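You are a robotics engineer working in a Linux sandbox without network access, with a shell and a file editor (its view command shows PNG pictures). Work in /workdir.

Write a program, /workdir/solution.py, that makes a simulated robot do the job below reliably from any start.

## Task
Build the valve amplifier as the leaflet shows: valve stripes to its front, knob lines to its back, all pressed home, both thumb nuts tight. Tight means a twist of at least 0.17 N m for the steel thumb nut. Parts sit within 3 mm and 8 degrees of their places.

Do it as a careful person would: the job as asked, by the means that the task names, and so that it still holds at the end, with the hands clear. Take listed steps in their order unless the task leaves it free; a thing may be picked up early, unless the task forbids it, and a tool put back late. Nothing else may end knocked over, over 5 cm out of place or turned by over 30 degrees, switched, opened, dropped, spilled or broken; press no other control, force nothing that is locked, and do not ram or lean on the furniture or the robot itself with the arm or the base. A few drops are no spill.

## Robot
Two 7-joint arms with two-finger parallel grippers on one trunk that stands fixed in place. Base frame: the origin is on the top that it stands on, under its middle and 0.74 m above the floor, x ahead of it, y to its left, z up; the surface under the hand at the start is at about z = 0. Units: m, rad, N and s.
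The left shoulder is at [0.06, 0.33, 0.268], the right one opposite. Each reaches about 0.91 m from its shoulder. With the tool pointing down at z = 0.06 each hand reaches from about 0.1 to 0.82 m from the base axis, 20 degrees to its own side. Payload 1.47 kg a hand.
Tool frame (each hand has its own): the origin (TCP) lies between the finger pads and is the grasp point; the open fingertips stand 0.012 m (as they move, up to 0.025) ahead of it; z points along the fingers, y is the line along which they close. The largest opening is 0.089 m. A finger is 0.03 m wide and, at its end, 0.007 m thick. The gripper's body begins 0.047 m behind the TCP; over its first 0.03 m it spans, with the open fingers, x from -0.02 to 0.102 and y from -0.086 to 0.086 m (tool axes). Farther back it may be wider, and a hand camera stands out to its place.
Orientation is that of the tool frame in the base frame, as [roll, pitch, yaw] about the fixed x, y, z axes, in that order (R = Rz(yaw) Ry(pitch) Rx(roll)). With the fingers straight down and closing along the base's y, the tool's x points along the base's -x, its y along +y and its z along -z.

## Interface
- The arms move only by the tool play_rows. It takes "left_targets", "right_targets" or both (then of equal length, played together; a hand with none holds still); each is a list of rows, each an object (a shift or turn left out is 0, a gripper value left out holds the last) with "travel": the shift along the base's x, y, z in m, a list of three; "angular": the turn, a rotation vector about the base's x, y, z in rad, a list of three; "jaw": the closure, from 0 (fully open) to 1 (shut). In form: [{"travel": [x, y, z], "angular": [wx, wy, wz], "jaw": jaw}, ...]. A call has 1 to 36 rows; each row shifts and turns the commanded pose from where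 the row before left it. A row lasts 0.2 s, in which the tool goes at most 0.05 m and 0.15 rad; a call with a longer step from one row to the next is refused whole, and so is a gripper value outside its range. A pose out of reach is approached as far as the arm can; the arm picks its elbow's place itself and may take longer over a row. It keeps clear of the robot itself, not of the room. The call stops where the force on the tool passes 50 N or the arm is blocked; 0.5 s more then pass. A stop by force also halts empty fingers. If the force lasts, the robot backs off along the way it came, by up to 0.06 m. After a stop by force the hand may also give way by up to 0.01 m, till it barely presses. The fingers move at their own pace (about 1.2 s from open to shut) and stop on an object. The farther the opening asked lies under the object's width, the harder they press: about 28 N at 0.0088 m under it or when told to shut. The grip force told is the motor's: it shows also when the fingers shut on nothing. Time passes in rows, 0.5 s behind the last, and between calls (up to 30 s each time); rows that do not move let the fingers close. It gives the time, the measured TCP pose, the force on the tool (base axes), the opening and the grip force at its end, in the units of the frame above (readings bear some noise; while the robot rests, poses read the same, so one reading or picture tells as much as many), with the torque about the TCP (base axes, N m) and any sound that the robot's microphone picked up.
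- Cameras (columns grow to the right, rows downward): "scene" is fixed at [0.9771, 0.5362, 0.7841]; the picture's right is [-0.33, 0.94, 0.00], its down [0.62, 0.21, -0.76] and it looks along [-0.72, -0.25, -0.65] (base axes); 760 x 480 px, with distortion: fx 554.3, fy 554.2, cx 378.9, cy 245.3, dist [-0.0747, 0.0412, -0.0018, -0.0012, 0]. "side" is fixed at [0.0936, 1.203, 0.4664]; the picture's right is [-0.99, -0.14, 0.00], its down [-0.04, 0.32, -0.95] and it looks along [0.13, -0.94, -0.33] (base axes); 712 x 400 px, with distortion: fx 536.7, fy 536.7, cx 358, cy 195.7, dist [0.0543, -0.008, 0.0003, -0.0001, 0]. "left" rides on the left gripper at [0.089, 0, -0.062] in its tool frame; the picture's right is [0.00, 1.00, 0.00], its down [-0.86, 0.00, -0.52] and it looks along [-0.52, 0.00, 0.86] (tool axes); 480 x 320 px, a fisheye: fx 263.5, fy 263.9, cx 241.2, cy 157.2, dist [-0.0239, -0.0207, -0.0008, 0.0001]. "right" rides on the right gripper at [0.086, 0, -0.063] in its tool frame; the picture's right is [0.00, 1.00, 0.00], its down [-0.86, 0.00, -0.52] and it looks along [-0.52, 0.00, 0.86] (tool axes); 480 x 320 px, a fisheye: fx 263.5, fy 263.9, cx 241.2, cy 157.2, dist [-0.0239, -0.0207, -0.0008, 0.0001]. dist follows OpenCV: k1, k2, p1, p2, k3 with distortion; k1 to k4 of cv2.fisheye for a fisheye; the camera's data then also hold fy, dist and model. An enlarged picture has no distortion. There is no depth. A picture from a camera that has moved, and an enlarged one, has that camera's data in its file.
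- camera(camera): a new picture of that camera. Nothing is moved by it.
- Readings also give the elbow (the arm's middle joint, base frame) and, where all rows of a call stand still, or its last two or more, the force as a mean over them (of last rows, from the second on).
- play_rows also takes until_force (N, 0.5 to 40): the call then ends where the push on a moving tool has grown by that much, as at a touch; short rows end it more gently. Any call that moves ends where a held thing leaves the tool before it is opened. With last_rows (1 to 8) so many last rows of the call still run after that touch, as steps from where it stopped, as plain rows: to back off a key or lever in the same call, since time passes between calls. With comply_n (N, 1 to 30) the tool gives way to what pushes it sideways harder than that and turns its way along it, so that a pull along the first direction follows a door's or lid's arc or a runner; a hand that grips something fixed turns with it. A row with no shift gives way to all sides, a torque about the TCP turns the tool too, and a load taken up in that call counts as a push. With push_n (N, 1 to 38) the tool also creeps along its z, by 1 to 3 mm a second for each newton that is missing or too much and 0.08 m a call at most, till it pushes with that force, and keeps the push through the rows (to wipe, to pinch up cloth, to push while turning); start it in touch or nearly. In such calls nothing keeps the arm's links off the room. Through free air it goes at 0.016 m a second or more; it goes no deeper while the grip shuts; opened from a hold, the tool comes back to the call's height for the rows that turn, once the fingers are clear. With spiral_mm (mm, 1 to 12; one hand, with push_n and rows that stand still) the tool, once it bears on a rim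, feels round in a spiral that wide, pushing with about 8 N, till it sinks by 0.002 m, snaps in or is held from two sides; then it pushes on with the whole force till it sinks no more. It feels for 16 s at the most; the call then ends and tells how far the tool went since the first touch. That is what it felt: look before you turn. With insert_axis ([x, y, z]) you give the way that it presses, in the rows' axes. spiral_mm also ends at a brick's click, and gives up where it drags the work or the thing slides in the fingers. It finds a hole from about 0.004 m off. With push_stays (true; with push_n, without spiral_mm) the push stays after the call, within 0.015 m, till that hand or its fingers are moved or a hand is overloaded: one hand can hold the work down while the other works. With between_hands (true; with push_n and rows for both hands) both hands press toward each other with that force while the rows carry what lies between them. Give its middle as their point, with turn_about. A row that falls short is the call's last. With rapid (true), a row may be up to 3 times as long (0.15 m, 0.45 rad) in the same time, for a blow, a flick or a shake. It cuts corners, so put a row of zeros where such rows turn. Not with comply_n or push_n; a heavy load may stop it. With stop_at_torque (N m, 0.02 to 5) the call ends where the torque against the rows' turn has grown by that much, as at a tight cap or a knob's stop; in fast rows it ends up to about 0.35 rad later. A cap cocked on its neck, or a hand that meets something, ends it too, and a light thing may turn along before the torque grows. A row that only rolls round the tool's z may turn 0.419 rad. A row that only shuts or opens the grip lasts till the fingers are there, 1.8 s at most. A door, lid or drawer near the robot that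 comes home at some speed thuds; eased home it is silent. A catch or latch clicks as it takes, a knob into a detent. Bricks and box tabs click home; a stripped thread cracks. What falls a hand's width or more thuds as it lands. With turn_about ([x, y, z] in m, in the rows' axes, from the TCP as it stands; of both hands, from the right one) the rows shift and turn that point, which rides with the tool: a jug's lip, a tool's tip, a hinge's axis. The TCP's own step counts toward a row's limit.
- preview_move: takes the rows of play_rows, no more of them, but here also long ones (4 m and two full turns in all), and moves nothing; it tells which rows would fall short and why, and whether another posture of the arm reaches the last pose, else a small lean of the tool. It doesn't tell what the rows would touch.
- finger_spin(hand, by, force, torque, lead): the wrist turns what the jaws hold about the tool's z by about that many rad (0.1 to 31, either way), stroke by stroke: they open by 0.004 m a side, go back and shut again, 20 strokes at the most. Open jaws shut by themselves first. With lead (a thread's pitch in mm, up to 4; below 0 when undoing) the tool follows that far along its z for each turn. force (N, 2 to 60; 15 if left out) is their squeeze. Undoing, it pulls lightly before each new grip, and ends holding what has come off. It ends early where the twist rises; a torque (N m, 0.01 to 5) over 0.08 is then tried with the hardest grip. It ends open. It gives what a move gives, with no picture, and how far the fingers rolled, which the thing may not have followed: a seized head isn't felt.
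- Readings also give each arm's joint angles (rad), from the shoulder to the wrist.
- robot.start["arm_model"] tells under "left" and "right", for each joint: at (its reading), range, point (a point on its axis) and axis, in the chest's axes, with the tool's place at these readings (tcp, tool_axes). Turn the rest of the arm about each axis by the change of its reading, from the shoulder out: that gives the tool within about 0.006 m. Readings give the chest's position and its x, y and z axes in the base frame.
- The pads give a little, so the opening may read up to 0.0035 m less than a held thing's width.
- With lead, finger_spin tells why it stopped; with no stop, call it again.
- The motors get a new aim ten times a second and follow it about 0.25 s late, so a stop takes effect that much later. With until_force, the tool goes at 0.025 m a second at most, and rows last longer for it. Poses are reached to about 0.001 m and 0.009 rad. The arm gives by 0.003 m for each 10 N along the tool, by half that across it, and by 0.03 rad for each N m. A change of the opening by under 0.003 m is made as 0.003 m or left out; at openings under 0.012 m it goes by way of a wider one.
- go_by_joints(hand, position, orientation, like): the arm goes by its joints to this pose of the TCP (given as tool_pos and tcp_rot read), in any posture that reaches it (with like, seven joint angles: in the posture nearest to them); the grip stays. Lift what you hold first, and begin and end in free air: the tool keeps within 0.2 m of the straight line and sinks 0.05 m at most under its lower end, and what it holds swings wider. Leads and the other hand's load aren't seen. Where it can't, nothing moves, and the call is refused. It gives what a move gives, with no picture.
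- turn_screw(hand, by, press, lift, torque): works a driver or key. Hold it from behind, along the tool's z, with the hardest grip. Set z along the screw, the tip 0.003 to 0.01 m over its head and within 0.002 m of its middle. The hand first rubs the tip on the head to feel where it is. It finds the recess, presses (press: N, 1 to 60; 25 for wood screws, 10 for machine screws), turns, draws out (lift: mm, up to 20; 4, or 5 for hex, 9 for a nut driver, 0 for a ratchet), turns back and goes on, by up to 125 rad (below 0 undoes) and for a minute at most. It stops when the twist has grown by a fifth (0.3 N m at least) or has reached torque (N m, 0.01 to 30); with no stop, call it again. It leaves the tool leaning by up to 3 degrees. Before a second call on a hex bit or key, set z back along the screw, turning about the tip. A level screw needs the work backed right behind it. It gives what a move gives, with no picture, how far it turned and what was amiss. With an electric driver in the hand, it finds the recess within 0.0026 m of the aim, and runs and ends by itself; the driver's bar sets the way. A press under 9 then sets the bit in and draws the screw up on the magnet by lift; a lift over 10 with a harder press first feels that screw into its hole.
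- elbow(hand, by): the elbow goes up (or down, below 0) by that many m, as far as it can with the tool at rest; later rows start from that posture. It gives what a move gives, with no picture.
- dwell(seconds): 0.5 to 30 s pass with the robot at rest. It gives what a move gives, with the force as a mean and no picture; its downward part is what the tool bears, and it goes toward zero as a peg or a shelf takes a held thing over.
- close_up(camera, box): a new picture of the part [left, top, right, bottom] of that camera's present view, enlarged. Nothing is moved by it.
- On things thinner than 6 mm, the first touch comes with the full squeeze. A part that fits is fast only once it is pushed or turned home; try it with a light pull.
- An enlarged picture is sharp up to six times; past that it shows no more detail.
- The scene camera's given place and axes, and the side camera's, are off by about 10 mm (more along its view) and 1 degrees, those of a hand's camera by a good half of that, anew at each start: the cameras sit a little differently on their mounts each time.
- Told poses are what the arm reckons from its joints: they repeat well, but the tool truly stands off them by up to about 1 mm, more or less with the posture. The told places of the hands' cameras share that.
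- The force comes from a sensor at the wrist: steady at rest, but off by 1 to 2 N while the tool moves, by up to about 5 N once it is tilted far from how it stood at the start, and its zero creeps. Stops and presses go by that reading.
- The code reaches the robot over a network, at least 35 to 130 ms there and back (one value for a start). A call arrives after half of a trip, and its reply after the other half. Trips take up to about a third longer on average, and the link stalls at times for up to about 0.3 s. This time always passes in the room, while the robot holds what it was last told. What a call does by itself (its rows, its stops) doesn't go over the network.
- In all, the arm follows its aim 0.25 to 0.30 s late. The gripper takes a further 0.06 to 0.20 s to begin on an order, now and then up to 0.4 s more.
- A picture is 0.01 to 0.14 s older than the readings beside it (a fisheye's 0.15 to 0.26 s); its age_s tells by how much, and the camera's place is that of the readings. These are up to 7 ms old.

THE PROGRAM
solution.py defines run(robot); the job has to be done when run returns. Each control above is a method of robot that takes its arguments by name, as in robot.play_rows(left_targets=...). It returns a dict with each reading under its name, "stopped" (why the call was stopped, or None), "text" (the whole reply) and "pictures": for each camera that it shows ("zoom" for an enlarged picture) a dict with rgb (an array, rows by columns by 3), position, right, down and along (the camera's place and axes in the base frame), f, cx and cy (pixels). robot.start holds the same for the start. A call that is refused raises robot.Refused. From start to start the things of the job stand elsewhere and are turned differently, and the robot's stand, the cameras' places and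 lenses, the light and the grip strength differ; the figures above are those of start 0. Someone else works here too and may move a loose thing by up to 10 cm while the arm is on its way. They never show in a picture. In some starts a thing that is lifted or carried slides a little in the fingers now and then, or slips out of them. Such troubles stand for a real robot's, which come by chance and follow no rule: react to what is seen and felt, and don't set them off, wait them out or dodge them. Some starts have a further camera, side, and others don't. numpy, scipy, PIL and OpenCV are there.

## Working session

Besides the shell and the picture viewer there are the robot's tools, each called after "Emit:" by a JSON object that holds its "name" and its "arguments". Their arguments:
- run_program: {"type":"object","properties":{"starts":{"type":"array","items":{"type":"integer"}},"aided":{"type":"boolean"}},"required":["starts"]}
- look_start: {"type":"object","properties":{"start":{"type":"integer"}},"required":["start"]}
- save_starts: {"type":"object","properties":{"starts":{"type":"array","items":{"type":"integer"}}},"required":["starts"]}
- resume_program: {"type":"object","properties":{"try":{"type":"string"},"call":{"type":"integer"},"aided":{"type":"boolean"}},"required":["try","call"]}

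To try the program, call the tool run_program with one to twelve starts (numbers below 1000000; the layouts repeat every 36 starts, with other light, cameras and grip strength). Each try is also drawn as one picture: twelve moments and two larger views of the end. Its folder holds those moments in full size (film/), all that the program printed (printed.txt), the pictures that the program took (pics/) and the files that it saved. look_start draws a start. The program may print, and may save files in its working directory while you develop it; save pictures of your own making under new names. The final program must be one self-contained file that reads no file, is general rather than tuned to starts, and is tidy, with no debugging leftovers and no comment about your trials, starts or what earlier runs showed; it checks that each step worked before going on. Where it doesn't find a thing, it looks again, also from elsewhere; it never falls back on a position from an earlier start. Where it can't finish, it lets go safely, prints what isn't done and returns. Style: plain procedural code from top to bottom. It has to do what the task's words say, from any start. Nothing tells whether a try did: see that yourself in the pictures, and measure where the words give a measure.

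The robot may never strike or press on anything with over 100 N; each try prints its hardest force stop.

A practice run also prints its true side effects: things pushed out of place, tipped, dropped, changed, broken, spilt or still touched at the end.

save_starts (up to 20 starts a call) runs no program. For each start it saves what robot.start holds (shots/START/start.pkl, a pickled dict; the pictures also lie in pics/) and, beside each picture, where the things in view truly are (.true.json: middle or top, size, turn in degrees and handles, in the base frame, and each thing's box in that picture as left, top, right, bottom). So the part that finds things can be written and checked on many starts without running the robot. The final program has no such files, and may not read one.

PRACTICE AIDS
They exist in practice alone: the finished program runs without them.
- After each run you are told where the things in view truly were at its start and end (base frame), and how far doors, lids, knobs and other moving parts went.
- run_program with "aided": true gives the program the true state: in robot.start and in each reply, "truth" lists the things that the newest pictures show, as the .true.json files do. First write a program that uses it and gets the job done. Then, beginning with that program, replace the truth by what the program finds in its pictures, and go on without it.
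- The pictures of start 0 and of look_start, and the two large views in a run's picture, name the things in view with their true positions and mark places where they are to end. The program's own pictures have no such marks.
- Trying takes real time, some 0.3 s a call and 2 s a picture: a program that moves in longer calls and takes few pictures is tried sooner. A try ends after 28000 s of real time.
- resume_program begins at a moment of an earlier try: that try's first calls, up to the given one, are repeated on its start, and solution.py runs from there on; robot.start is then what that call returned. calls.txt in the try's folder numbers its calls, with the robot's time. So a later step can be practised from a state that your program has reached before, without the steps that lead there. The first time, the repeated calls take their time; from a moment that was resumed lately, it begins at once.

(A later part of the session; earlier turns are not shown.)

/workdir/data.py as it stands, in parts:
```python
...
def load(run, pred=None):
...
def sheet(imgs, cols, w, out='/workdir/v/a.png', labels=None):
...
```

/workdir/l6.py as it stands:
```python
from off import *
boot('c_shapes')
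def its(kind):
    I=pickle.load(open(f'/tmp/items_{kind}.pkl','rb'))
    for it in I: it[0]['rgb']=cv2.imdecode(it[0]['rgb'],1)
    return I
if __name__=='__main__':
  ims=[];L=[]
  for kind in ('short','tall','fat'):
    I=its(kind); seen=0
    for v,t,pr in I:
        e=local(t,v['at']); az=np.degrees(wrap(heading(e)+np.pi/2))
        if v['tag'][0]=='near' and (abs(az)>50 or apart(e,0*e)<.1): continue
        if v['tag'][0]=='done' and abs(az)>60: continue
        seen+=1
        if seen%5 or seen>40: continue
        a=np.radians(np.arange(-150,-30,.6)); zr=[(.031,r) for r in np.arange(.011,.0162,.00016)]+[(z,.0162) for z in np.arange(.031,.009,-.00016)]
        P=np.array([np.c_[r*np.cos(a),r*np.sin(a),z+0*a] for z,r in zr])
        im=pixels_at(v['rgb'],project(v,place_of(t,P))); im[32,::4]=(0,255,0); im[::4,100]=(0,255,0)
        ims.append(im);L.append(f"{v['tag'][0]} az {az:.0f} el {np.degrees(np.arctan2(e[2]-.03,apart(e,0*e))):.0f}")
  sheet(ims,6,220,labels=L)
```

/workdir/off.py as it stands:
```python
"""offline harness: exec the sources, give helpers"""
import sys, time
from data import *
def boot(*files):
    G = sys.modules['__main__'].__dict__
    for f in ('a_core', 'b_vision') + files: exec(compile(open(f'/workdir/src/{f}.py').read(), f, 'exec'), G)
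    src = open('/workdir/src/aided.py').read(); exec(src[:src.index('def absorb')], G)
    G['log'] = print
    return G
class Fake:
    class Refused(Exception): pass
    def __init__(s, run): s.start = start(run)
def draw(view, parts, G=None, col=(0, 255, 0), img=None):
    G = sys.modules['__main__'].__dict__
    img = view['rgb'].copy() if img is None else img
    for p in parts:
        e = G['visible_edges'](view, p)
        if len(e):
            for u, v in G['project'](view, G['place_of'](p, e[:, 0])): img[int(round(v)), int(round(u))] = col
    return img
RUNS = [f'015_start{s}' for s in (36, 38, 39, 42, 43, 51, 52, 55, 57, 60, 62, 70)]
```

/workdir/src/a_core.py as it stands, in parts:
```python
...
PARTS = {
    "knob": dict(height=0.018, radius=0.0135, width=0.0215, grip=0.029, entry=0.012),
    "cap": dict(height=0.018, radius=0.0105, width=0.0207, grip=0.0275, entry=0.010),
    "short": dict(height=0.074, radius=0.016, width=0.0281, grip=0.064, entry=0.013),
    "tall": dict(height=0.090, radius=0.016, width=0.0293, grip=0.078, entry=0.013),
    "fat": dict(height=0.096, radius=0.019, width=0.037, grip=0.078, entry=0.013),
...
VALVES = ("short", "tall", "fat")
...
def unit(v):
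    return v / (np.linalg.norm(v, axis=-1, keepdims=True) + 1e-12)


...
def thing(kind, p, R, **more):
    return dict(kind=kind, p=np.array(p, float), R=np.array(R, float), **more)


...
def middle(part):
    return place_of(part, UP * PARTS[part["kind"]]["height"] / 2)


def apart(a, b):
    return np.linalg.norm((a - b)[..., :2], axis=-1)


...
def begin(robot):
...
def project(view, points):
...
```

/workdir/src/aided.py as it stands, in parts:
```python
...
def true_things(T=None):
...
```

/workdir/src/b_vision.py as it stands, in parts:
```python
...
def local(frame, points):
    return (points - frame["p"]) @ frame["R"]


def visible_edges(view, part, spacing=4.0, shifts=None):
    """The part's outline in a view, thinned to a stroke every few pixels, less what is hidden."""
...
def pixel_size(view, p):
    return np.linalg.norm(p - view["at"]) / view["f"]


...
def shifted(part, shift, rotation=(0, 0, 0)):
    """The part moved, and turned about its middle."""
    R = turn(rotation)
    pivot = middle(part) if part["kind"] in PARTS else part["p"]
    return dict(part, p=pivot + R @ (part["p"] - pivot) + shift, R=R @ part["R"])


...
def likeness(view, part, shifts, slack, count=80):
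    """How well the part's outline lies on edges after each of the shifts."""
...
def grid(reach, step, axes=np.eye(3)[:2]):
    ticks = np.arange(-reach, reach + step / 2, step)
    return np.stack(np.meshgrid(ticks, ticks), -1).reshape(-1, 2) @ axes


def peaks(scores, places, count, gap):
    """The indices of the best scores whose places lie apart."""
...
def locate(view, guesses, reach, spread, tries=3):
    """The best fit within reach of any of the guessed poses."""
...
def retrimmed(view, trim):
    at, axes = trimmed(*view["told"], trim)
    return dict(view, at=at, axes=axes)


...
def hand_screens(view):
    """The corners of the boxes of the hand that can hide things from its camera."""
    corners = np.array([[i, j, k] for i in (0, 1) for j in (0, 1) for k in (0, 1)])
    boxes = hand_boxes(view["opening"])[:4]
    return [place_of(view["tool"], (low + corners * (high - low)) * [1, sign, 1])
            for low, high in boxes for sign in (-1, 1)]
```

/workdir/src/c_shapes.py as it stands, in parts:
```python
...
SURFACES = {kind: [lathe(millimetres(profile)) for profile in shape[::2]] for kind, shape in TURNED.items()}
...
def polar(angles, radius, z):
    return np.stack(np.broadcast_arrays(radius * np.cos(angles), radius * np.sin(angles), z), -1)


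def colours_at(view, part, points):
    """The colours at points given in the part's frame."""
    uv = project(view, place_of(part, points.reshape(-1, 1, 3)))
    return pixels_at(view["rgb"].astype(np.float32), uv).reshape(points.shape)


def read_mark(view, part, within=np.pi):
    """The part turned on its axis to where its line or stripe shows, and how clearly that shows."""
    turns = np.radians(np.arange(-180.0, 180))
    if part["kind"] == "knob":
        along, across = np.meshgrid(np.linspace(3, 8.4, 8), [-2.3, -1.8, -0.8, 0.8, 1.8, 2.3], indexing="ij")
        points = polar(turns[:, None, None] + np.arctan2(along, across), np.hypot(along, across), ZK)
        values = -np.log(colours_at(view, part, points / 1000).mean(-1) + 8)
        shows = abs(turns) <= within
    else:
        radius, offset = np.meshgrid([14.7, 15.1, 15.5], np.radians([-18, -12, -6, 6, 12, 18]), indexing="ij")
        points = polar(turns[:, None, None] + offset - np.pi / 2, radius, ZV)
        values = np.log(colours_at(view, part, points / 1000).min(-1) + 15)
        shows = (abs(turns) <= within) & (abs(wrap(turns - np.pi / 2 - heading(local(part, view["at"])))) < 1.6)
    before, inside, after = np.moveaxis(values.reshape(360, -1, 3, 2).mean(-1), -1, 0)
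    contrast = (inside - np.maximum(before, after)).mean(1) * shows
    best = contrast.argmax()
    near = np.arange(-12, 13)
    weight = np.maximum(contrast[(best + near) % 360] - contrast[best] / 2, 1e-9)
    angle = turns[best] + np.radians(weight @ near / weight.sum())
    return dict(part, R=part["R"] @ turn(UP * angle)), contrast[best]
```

```bash
cd /workdir; sed -i 's/np.hypot(along, across), ZK)/np.hypot(along, across), 18.2)/; s/radius, ZV)/radius, 31.45)/' src/c_shapes.py
cat > l9.py <<'EOF'
from off import *
boot('c_shapes')
T = pickle.load(open('trims.pkl','rb'))
AREA = np.array([[x, y, 0] for x in np.arange(0.1, 0.85, 0.1) for y in np.arange(-0.8, 1.0, 0.1)])
def search(view, shape, count, step=.003):
    shifts = grid(0.05, step)
    uv = project(view, AREA + shape['p']); pad = .06 / pixel_size(view, view['at'] * [1, 1, 0])
    centres = AREA[((uv > -pad) & (uv < 480 + pad)).all(1)]
    scores = np.concatenate([likeness(view, shifted(shape, c), shifts, 3, 60) for c in centres])
    places = (centres[:, None] + shifts).reshape(-1, 3)
    return [dict(shifted(shape, places[k]), score=scores[k]) for k in peaks(scores, places, count, 0.015)]
OUT=[]
for run in RUNS:
    begin(Fake(run)); t0=time.time()
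    V=load(run, lambda d: d['tag']=='survey' and d['time']<75)
    TT=[]
    for v in V:
        for t in true_things(v['truth']):
            if not any(np.linalg.norm(t['p']-o['p'])<.003 for o in TT): TT.append(t)
    ch=[t for t in TT if t['kind']=='chassis'][0]; lf=[t for t in TT if t['kind']=='leaflet']
    for i,v in enumerate(V):
        if v['dist'] is not None or (run,v['hand']) not in T: continue
        v=retrimmed(v,T[run,v['hand']]); v['screens']=hand_screens(v)
        for kind in ('knob','cap','nut','shield','short','tall','fat'):
            z=.01 if kind in VALVES else .009 if kind!='shield' else .004
            for c in search(v,thing(kind,[0,0,z],np.eye(3)),5):
                if c['score']<.1: continue
                f=fit(v,c,[.003,.003,.004 if kind=='shield' else .001,0,0,0],.002)
                o=min([t for t in TT if t['kind'] in PARTS],key=lambda t: np.linalg.norm(project(v,middle(t))-project(v,middle(f))))
                d=np.linalg.norm(project(v,middle(o))-project(v,middle(f)))*pixel_size(v,f['p'])
                onch=(abs(local(ch,f['p'])[:2])<[.17,.105]).all(); onlf=bool(lf) and abs(local(lf[0],f['p'])[0])<.4 and local(lf[0],f['p'])[1]>0 and abs(local(lf[0],f['p'])[0])<.21+local(lf[0],f['p'])[1]*.6
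                H=PARTS[kind]['height']; a=np.linspace(0,6.28,12)
                top=np.median(colours_at(v,f,polar(a,.006,H-.001)),0); sur=np.median(colours_at(v,f,polar(a,.03,0.)),0)
                uv=project(v,middle(f)).astype(int); crop=cv2.getRectSubPix(v['rgb'],(96,96),tuple(map(float,uv)))
                OUT.append(dict(run=run,i=i,kind=kind,like=c['score'],score=f['score'],p=f['p'],true=o['kind'] if d<.012 else None,tp=o['p'],tilt=o['tilt'],d=d,onch=onch,onlf=onlf,top=top,sur=sur,uv=uv,crop=crop,n=len(visible_edges(v,f)),mark=read_mark(v,f)[1] if kind=='knob' else 0))
    OUT.append(dict(run=run,kind='TT',TT=TT)); print(run,len(V),time.time()-t0,flush=True)
pickle.dump(OUT,open('/tmp/cands.pkl','wb'))
EOF
time python3 l9.py
cat > l10.py <<'EOF'
from data import *
O=pickle.load(open('/tmp/cands.pkl','rb'))
for kind in ('knob','cap','nut','shield','short','tall','fat'):
    C=[o for o in O if o['kind']==kind and not o['onch'] and not o['onlf']]
    best=[]
    for tt in [o for o in O if o['kind']=='TT']:
        for t in tt['TT']:
            if t['kind']==kind and t['tilt']<8:
                m=[o for o in C if o['run']==tt['run'] and o['true']==kind and np.linalg.norm(o['tp']-t['p'])<.001]
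                b=max(m,key=lambda o:o['score']) if m else dict(score=0,like=0,p=t['p']+1); best.append((b['score'],b['like'],np.linalg.norm((b['p']-t['p'])[:2])*1000))
    best=np.array(best); print(kind,len(best),'true score',np.sort(best[:,0])[:6].round(2),np.median(best[:,0]).round(2),'like',np.sort(best[:,1])[:4].round(2),'err',np.sort(best[:,2])[-4:].round(1))
    for name,F in (('none',[o for o in C if o['true'] is None]),('other',[o for o in C if o['true'] not in (None,kind)])):
        F.sort(key=lambda o:-o['score']); print('   ',name,len(F),[(round(o['score'],2),round(float(o['like']),2),o['true'] or o['n']) for o in F[:5]])
EOF
python3 l10.py
```

```text
015_start36 15 14.08325719833374
015_start38 15 14.603747129440308
015_start39 15 15.06551742553711
015_start42 18 17.63062024116516
015_start43 15 15.554283142089844
015_start51 21 18.838988542556763
015_start52 15 14.27551555633545
015_start55 15 15.230235815048218
015_start57 15 15.808956384658813
015_start60 15 14.82526445388794
015_start62 18 18.100918769836426
015_start70 15 13.669677257537842
knob 38 true score [0.   0.47 0.5  0.5  0.51 0.51] 0.56 like [0.   0.24 0.27 0.27] err [   3.6    3.9    4.1 1414.2]
    none 306 [(0.73, 0.43, 36), (0.68, 0.3, 27), (0.51, 0.34, 35), (0.5, 0.25, 32), (0.48, 0.21, 33)]
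    other 148 [(0.5, 0.31, 'nut'), (0.49, 0.3, 'nut'), (0.48, 0.37, 'cap'), (0.48, 0.27, 'nut'), (0.47, 0.34, 'cap')]
cap 12 true score [0.39 0.42 0.42 0.42 0.43 0.46] 0.47 like [0.26 0.27 0.28 0.28] err [1.2 1.2 1.9 3.5]
    none 302 [(0.61, 0.31, 32), (0.54, 0.29, 30), (0.53, 0.31, 38), (0.49, 0.23, 29), (0.48, 0.19, 24)]
    other 191 [(0.58, 0.29, 'knob'), (0.58, 0.3, 'knob'), (0.57, 0.29, 'knob'), (0.57, 0.28, 'knob'), (0.56, 0.28, 'knob')]
nut 24 true score [0.44 0.47 0.5  0.5  0.51 0.52] 0.57 like [0.24 0.24 0.25 0.25] err [2.  2.5 2.6 2.7]
    none 291 [(0.58, 0.34, 36), (0.57, 0.35, 46), (0.56, 0.32, 44), (0.56, 0.35, 32), (0.55, 0.23, 35)]
    other 173 [(0.6, 0.3, 'knob'), (0.56, 0.31, 'knob'), (0.54, 0.29, 'knob'), (0.54, 0.29, 'knob'), (0.53, 0.3, 'knob')]
shield 19 true score [0.47 0.47 0.49 0.52 0.53 0.53] 0.56 like [0.33 0.33 0.33 0.35] err [2.6 2.8 2.9 2.9]
    none 245 [(0.44, 0.38, 38), (0.43, 0.39, 40), (0.4, 0.28, 67), (0.38, 0.3, 49), (0.38, 0.28, 32)]
    other 142 [(0.51, 0.29, 'fat'), (0.5, 0.32, 'fat'), (0.49, 0.32, 'fat'), (0.48, 0.26, 'fat'), (0.47, 0.31, 'fat')]
short 24 true score [0.44 0.45 0.45 0.45 0.45 0.46] 0.49 like [0.24 0.26 0.27 0.28] err [1.8 2.1 2.2 3.6]
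    none 200 [(0.64, 0.4, 43), (0.57, 0.15, 20), (0.45, 0.26, 41), (0.4, 0.22, 79), (0.37, 0.24, 79)]
    other 183 [(0.58, 0.35, 'tall'), (0.57, 0.37, 'tall'), (0.56, 0.35, 'tall'), (0.52, 0.17, 'tall'), (0.52, 0.39, 'tall')]
tall 22 true score [0.45 0.45 0.45 0.45 0.46 0.47] 0.5 like [0.15 0.24 0.25 0.25] err [2.2 2.3 4.7 8. ]
    none 196 [(0.44, 0.21, 116), (0.42, 0.27, 41), (0.42, 0.38, 48), (0.39, 0.33, 27), (0.38, 0.26, 22)]
    other 193 [(0.52, 0.28, 'short'), (0.49, 0.32, 'short'), (0.48, 0.28, 'short'), (0.48, 0.37, 'short'), (0.48, 0.27, 'short')]
fat 12 true score [0.37 0.39 0.4  0.41 0.41 0.42] 0.42 like [0.22 0.23 0.23 0.23] err [1.4 1.8 2.1 2.2]
    none 205 [(0.44, 0.26, 64), (0.4, 0.32, 28), (0.39, 0.36, 83), (0.36, 0.29, 145), (0.33, 0.22, 134)]
    other 214 [(0.57, 0.14, 'tall'), (0.4, 0.29, 'tall'), (0.4, 0.29, 'short'), (0.4, 0.28, 'short'), (0.4, 0.29, 'short')]
real	3m8.420s
user	3m7.678s
sys	0m0.470s
```

```bash
cd /workdir; cat > l11.py <<'EOF'
from data import *
O=pickle.load(open('/tmp/cands.pkl','rb'))
ims=[];L=[]
for kind in ('knob','cap','nut','shield','short','tall','fat'):
    C=[o for o in O if o['kind']==kind and not o['onch'] and not o['onlf']]
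    F=sorted([o for o in C if o['true'] is None],key=lambda o:-o['score'])[:9]
    G=sorted([o for o in C if o['true']==kind],key=lambda o:-o['score']); G=[G[0],G[len(G)//2],G[-len(G)//5]]
    for o in F+G: ims.append(o['crop']); L.append(f"{kind[:2]} {o['score']:.2f}\n{o['p'][0]:.2f},{o['p'][1]:.2f}")
    top=np.array([o['top'] for o in C if o['true']==kind and o['score']>.4]); sur=np.array([o['sur'] for o in C if o['true']==kind and o['score']>.4])
    q=lambda x: np.quantile(x,[0,.05,.5,.95,1]).round(2)
    print(kind,'G/R',q(top[:,1]/top[:,0]),'B/R',q(top[:,2]/top[:,0]),'top/sur',q(top.mean(1)/sur.mean(1)),'lum',q(top.mean(1)))
print(np.sort([o['mark'] for o in O if o['kind']=='knob' and o['true']=='knob' and o['score']>.4])[:8].round(2),np.sort([o['mark'] for o in O if o['kind']=='knob' and o['true']!='knob' and not o['onch'] and not o['onlf']])[-8:].round(2))
sheet(ims,12,112,labels=L)
EOF
python3 l11.py
```

```text
knob G/R [0.83 0.84 0.91 0.97 0.97] B/R [0.6  0.64 0.7  0.8  0.81] top/sur [1.29 1.31 1.38 1.47 1.52] lum [118.89 137.27 167.9  210.77 229.38]
cap G/R [0.2  0.2  0.24 0.42 0.44] B/R [0.08 0.09 0.14 0.3  0.32] top/sur [0.45 0.46 0.49 0.6  0.73] lum [47.11 47.81 66.14 85.91 89.88]
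nut G/R [0.83 0.86 0.92 0.97 0.99] B/R [0.67 0.72 0.79 0.9  0.91] top/sur [0.66 0.71 0.82 0.95 1.03] lum [ 66.17  76.51  93.36 132.03 139.11]
shield G/R [0.58 0.65 0.86 1.01 1.04] B/R [0.25 0.27 0.59 0.86 0.91] top/sur [0.01 0.03 0.29 0.41 0.65] lum [ 1.38  2.19 23.76 36.92 48.46]
short G/R [0.84 0.85 0.95 1.02 1.04] B/R [0.7  0.7  0.8  0.93 0.97] top/sur [0.29 0.32 0.39 0.54 0.59] lum [34.06 42.37 54.61 74.78 83.72]
tall G/R [0.77 0.87 0.93 1.02 1.08] B/R [0.5  0.66 0.79 0.95 1.02] top/sur [0.32 0.32 0.42 0.62 0.8 ] lum [ 33.21  41.24  53.97  76.65 120.38]
fat G/R [0.85 0.88 0.95 1.03 1.04] B/R [0.7  0.73 0.79 0.95 0.99] top/sur [0.35 0.37 0.41 0.57 0.6 ] lum [38.07 44.44 54.   78.91 83.57]
[0.24 0.25 0.28 0.28 0.29 0.3  0.31 0.31] [0.37 0.4  0.41 0.41 0.44 0.44 0.49 0.67]
```

View /workdir/v/a.png

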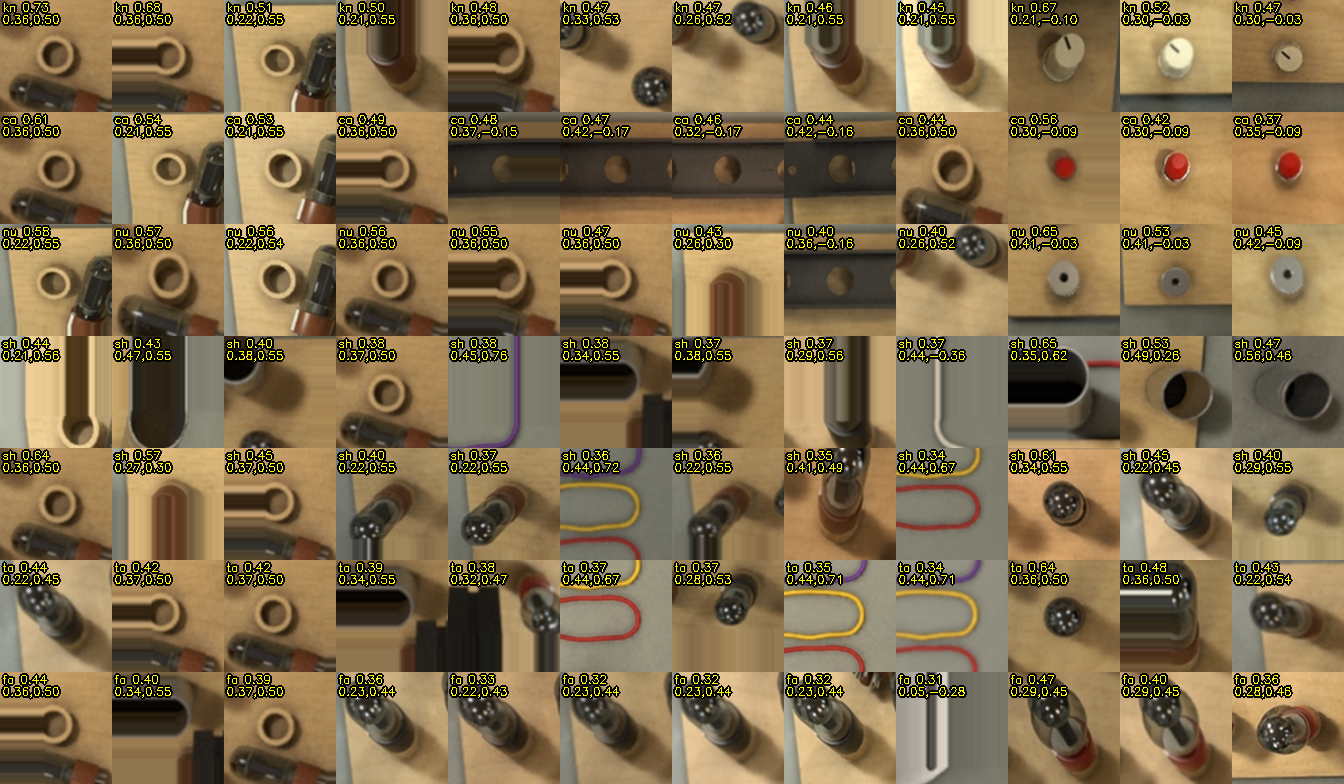

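```bash
cd /workdir; cat >> src/c_shapes.py <<'EOF'


def tint(view, part, low, high, inner=0.0):
    """The usual colour of the part's surface between two heights and outside a radius."""
    points, normals = (v.reshape(-1, 3) for v in SURFACES[part["kind"]][0])
    facing = (unit(local(part, view["at"]) - points) * normals).sum(1) > 0.3
    points = points[facing & (points[:, 2] >= low) & (points[:, 2] <= high) & (apart(points, 0) >= inner)]
    return np.median(colours_at(view, part, points[::3]), 0) + 2 if len(points) else np.full(3, np.nan)
EOF
cat > l12.py <<'EOF'
exec(open('l6.py').read().split('if __name__')[0])
B=dict(knob=[(.004,.018,.003)],cap=[(.01,.018,0)],nut=[(.0169,.018,.005)],shield=[(.0657,.07,0),(.01,.056,0)],short=[(.066,.1,0),(.015,.0311,.0144)],tall=[(.082,.1,0),(.015,.0311,.0149)],fat=[(.088,.1,0),(.015,.0311,.0144)])
q=lambda x: np.nanquantile(x,[0,.05,.5,.95,1]).round(2)
for kind in B:
    I=[i for i in its(kind) if i[0]['tag'][0] in ('pick','near') and i[1]['score']>.35]
    sur=np.array([np.median(colours_at(v,t,polar(np.linspace(0,6.28,24),.032,0.)),0).mean() for v,t,_ in I])
    print(kind,len(I),'score',q([t['score'] for v,t,_ in I if v['tag'][0]=='near']))
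    for b in B[kind]:
        top=np.array([tint(v,t,*b) for v,t,_ in I])
        print('   ',b,'G/R',q(top[:,1]/top[:,0]),'B/R',q(top[:,2]/top[:,0]),'top/sur',q(top.mean(1)/sur))
    riv=[k for k in B if k!=kind and (k in VALVES+('shield',))==(kind in VALVES+('shield',))]
    for k in riv:
        out=[]
        for v,t,_ in I[::max(1,len(I)//16)]:
            g=dict(t,kind=k); d=middle(t)-v['at']; g['p']=t['p']+(d*(middle(g)[2]-middle(t)[2])/d[2])*[1,1,0]
            r=locate(v,[g],.008,[.003,.003,.003,.01,.01,0],2); out.append((round(r['score']-t['score'],2),round(r['score'],2),int(np.degrees(np.arccos(unit(-d)[2])))))
        print('    rival',k,sorted(out)[::-1][:4])
EOF
time python3 l12.py
```

```text
knob 95 score [0.62 0.63 0.68 0.71 0.76]
    (0.004, 0.018, 0.003) G/R [0.83 0.84 0.9  0.96 0.97] B/R [0.6  0.63 0.69 0.79 0.83] top/sur [0.83 1.08 1.34 1.44 2.48]
    rival cap [(-0.29, 0.37, 33), (-0.33, 0.33, 14), (-0.33, 0.31, 25), (-0.33, 0.29, 13)]
    rival nut [(-0.13, 0.49, 13), (-0.19, 0.47, 33), (-0.22, 0.47, 15), (-0.23, 0.43, 14)]
cap 23 score [0.4  0.41 0.44 0.49 0.52]
    (0.01, 0.018, 0) G/R [0.17 0.17 0.2  0.23 0.28] B/R [0.1  0.11 0.13 0.17 0.21] top/sur [0.41 0.46 0.51 0.54 0.61]
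    rival knob [(-0.12, 0.3, 12), (-0.14, 0.27, 10), (-0.16, 0.26, 11), (-0.16, 0.25, 11)]
    rival nut [(-0.18, 0.23, 11), (-0.19, 0.23, 12), (-0.19, 0.21, 10), (-0.22, 0.21, 10)]
nut 44 score [0.36 0.36 0.4  0.45 0.52]
    (0.0169, 0.018, 0.005) G/R [0.84 0.86 0.93 1.   1.01] B/R [0.68 0.74 0.81 0.94 0.98] top/sur [0.68 0.76 0.95 1.75 2.02]
    rival knob [(-0.14, 0.23, 20), (-0.15, 0.25, 10), (-0.16, 0.22, 18), (-0.16, 0.21, 17)]
    rival cap [(-0.21, 0.15, 20), (-0.22, 0.18, 16), (-0.22, 0.17, 18), (-0.23, 0.16, 17)]
shield 45 score [0.47 0.51 0.6  0.68 0.71]
    (0.0657, 0.07, 0) G/R [0.66 0.7  0.9  1.   1.01] B/R [0.29 0.36 0.7  0.89 0.91] top/sur [0.05 0.08 0.28 0.47 0.52]
    (0.01, 0.056, 0) G/R [0.75 0.79 0.98 1.02 1.03] B/R [0.48 0.53 0.87 0.92 0.92] top/sur [0.61 0.63 0.85 1.08 1.57]
    rival short [(-0.25, 0.22, 12), (-0.3, 0.21, 10), (-0.32, 0.21, 10), (-0.35, 0.26, 8)]
    rival tall [(-0.28, 0.22, 10), (-0.28, 0.19, 12), (-0.32, 0.25, 31), (-0.34, 0.2, 10)]
    rival fat [(-0.24, 0.27, 10), (-0.26, 0.2, 12), (-0.3, 0.23, 10), (-0.31, 0.31, 11)]
short 51 score [0.5  0.53 0.57 0.62 0.63]
    (0.066, 0.1, 0) G/R [0.84 0.87 0.93 1.   1.03] B/R [0.65 0.68 0.76 0.89 0.95] top/sur [0.3  0.31 0.39 0.54 0.64]
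    (0.015, 0.0311, 0.0144) G/R [0.75 0.78 0.84 0.94 0.97] B/R [0.5  0.51 0.59 0.77 0.84] top/sur [0.25 0.28 0.37 0.43 0.62]
    rival shield [(-0.32, 0.25, 8), (-0.33, 0.24, 13), (-0.33, 0.21, 28), (-0.34, 0.22, 29)]
    rival tall [(-0.07, 0.53, 6), (-0.13, 0.44, 8), (-0.13, 0.41, 28), (-0.19, 0.38, 14)]
    rival fat [(-0.15, 0.42, 8), (-0.17, 0.43, 6), (-0.19, 0.39, 13), (-0.27, 0.25, 28)]
tall 40 score [0.46 0.46 0.53 0.56 0.58]
    (0.082, 0.1, 0) G/R [0.83 0.85 0.92 0.99 1.02] B/R [0.64 0.68 0.75 0.88 0.94] top/sur [0.28 0.33 0.37 0.43 0.63]
    (0.015, 0.0311, 0.0149) G/R [0.58 0.62 0.66 0.81 0.85] B/R [0.32 0.34 0.39 0.58 0.63] top/sur [0.31 0.32 0.42 0.51 0.51]
    rival shield [(-0.28, 0.22, 22), (-0.28, 0.22, 17), (-0.29, 0.24, 17), (-0.29, 0.22, 22)]
    rival short [(-0.03, 0.5, 2), (-0.08, 0.41, 17), (-0.12, 0.4, 17), (-0.16, 0.34, 22)]
    rival fat [(-0.12, 0.42, 2), (-0.13, 0.36, 17), (-0.14, 0.38, 17), (-0.17, 0.34, 22)]
fat 23 score [0.43 0.45 0.48 0.51 0.51]
    (0.088, 0.1, 0) G/R [0.85 0.86 0.91 0.98 1.  ] B/R [0.64 0.69 0.75 0.84 0.9 ] top/sur [0.3  0.31 0.37 0.52 0.55]
    (0.015, 0.0311, 0.0144) G/R [0.4  0.42 0.57 0.65 0.66] B/R [0.25 0.28 0.41 0.5  0.53] top/sur [0.41 0.44 0.52 0.57 0.6 ]
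    rival shield [(-0.06, 0.4, 9), (-0.08, 0.36, 15), (-0.09, 0.39, 14), (-0.1, 0.36, 13)]
    rival short [(-0.1, 0.36, 9), (-0.12, 0.32, 15), (-0.15, 0.36, 14), (-0.15, 0.32, 14)]
    rival tall [(-0.06, 0.38, 15), (-0.08, 0.43, 14), (-0.08, 0.4, 14), (-0.09, 0.42, 13)]
real	0m24.738s
user	0m24.494s
sys	0m0.371s
```

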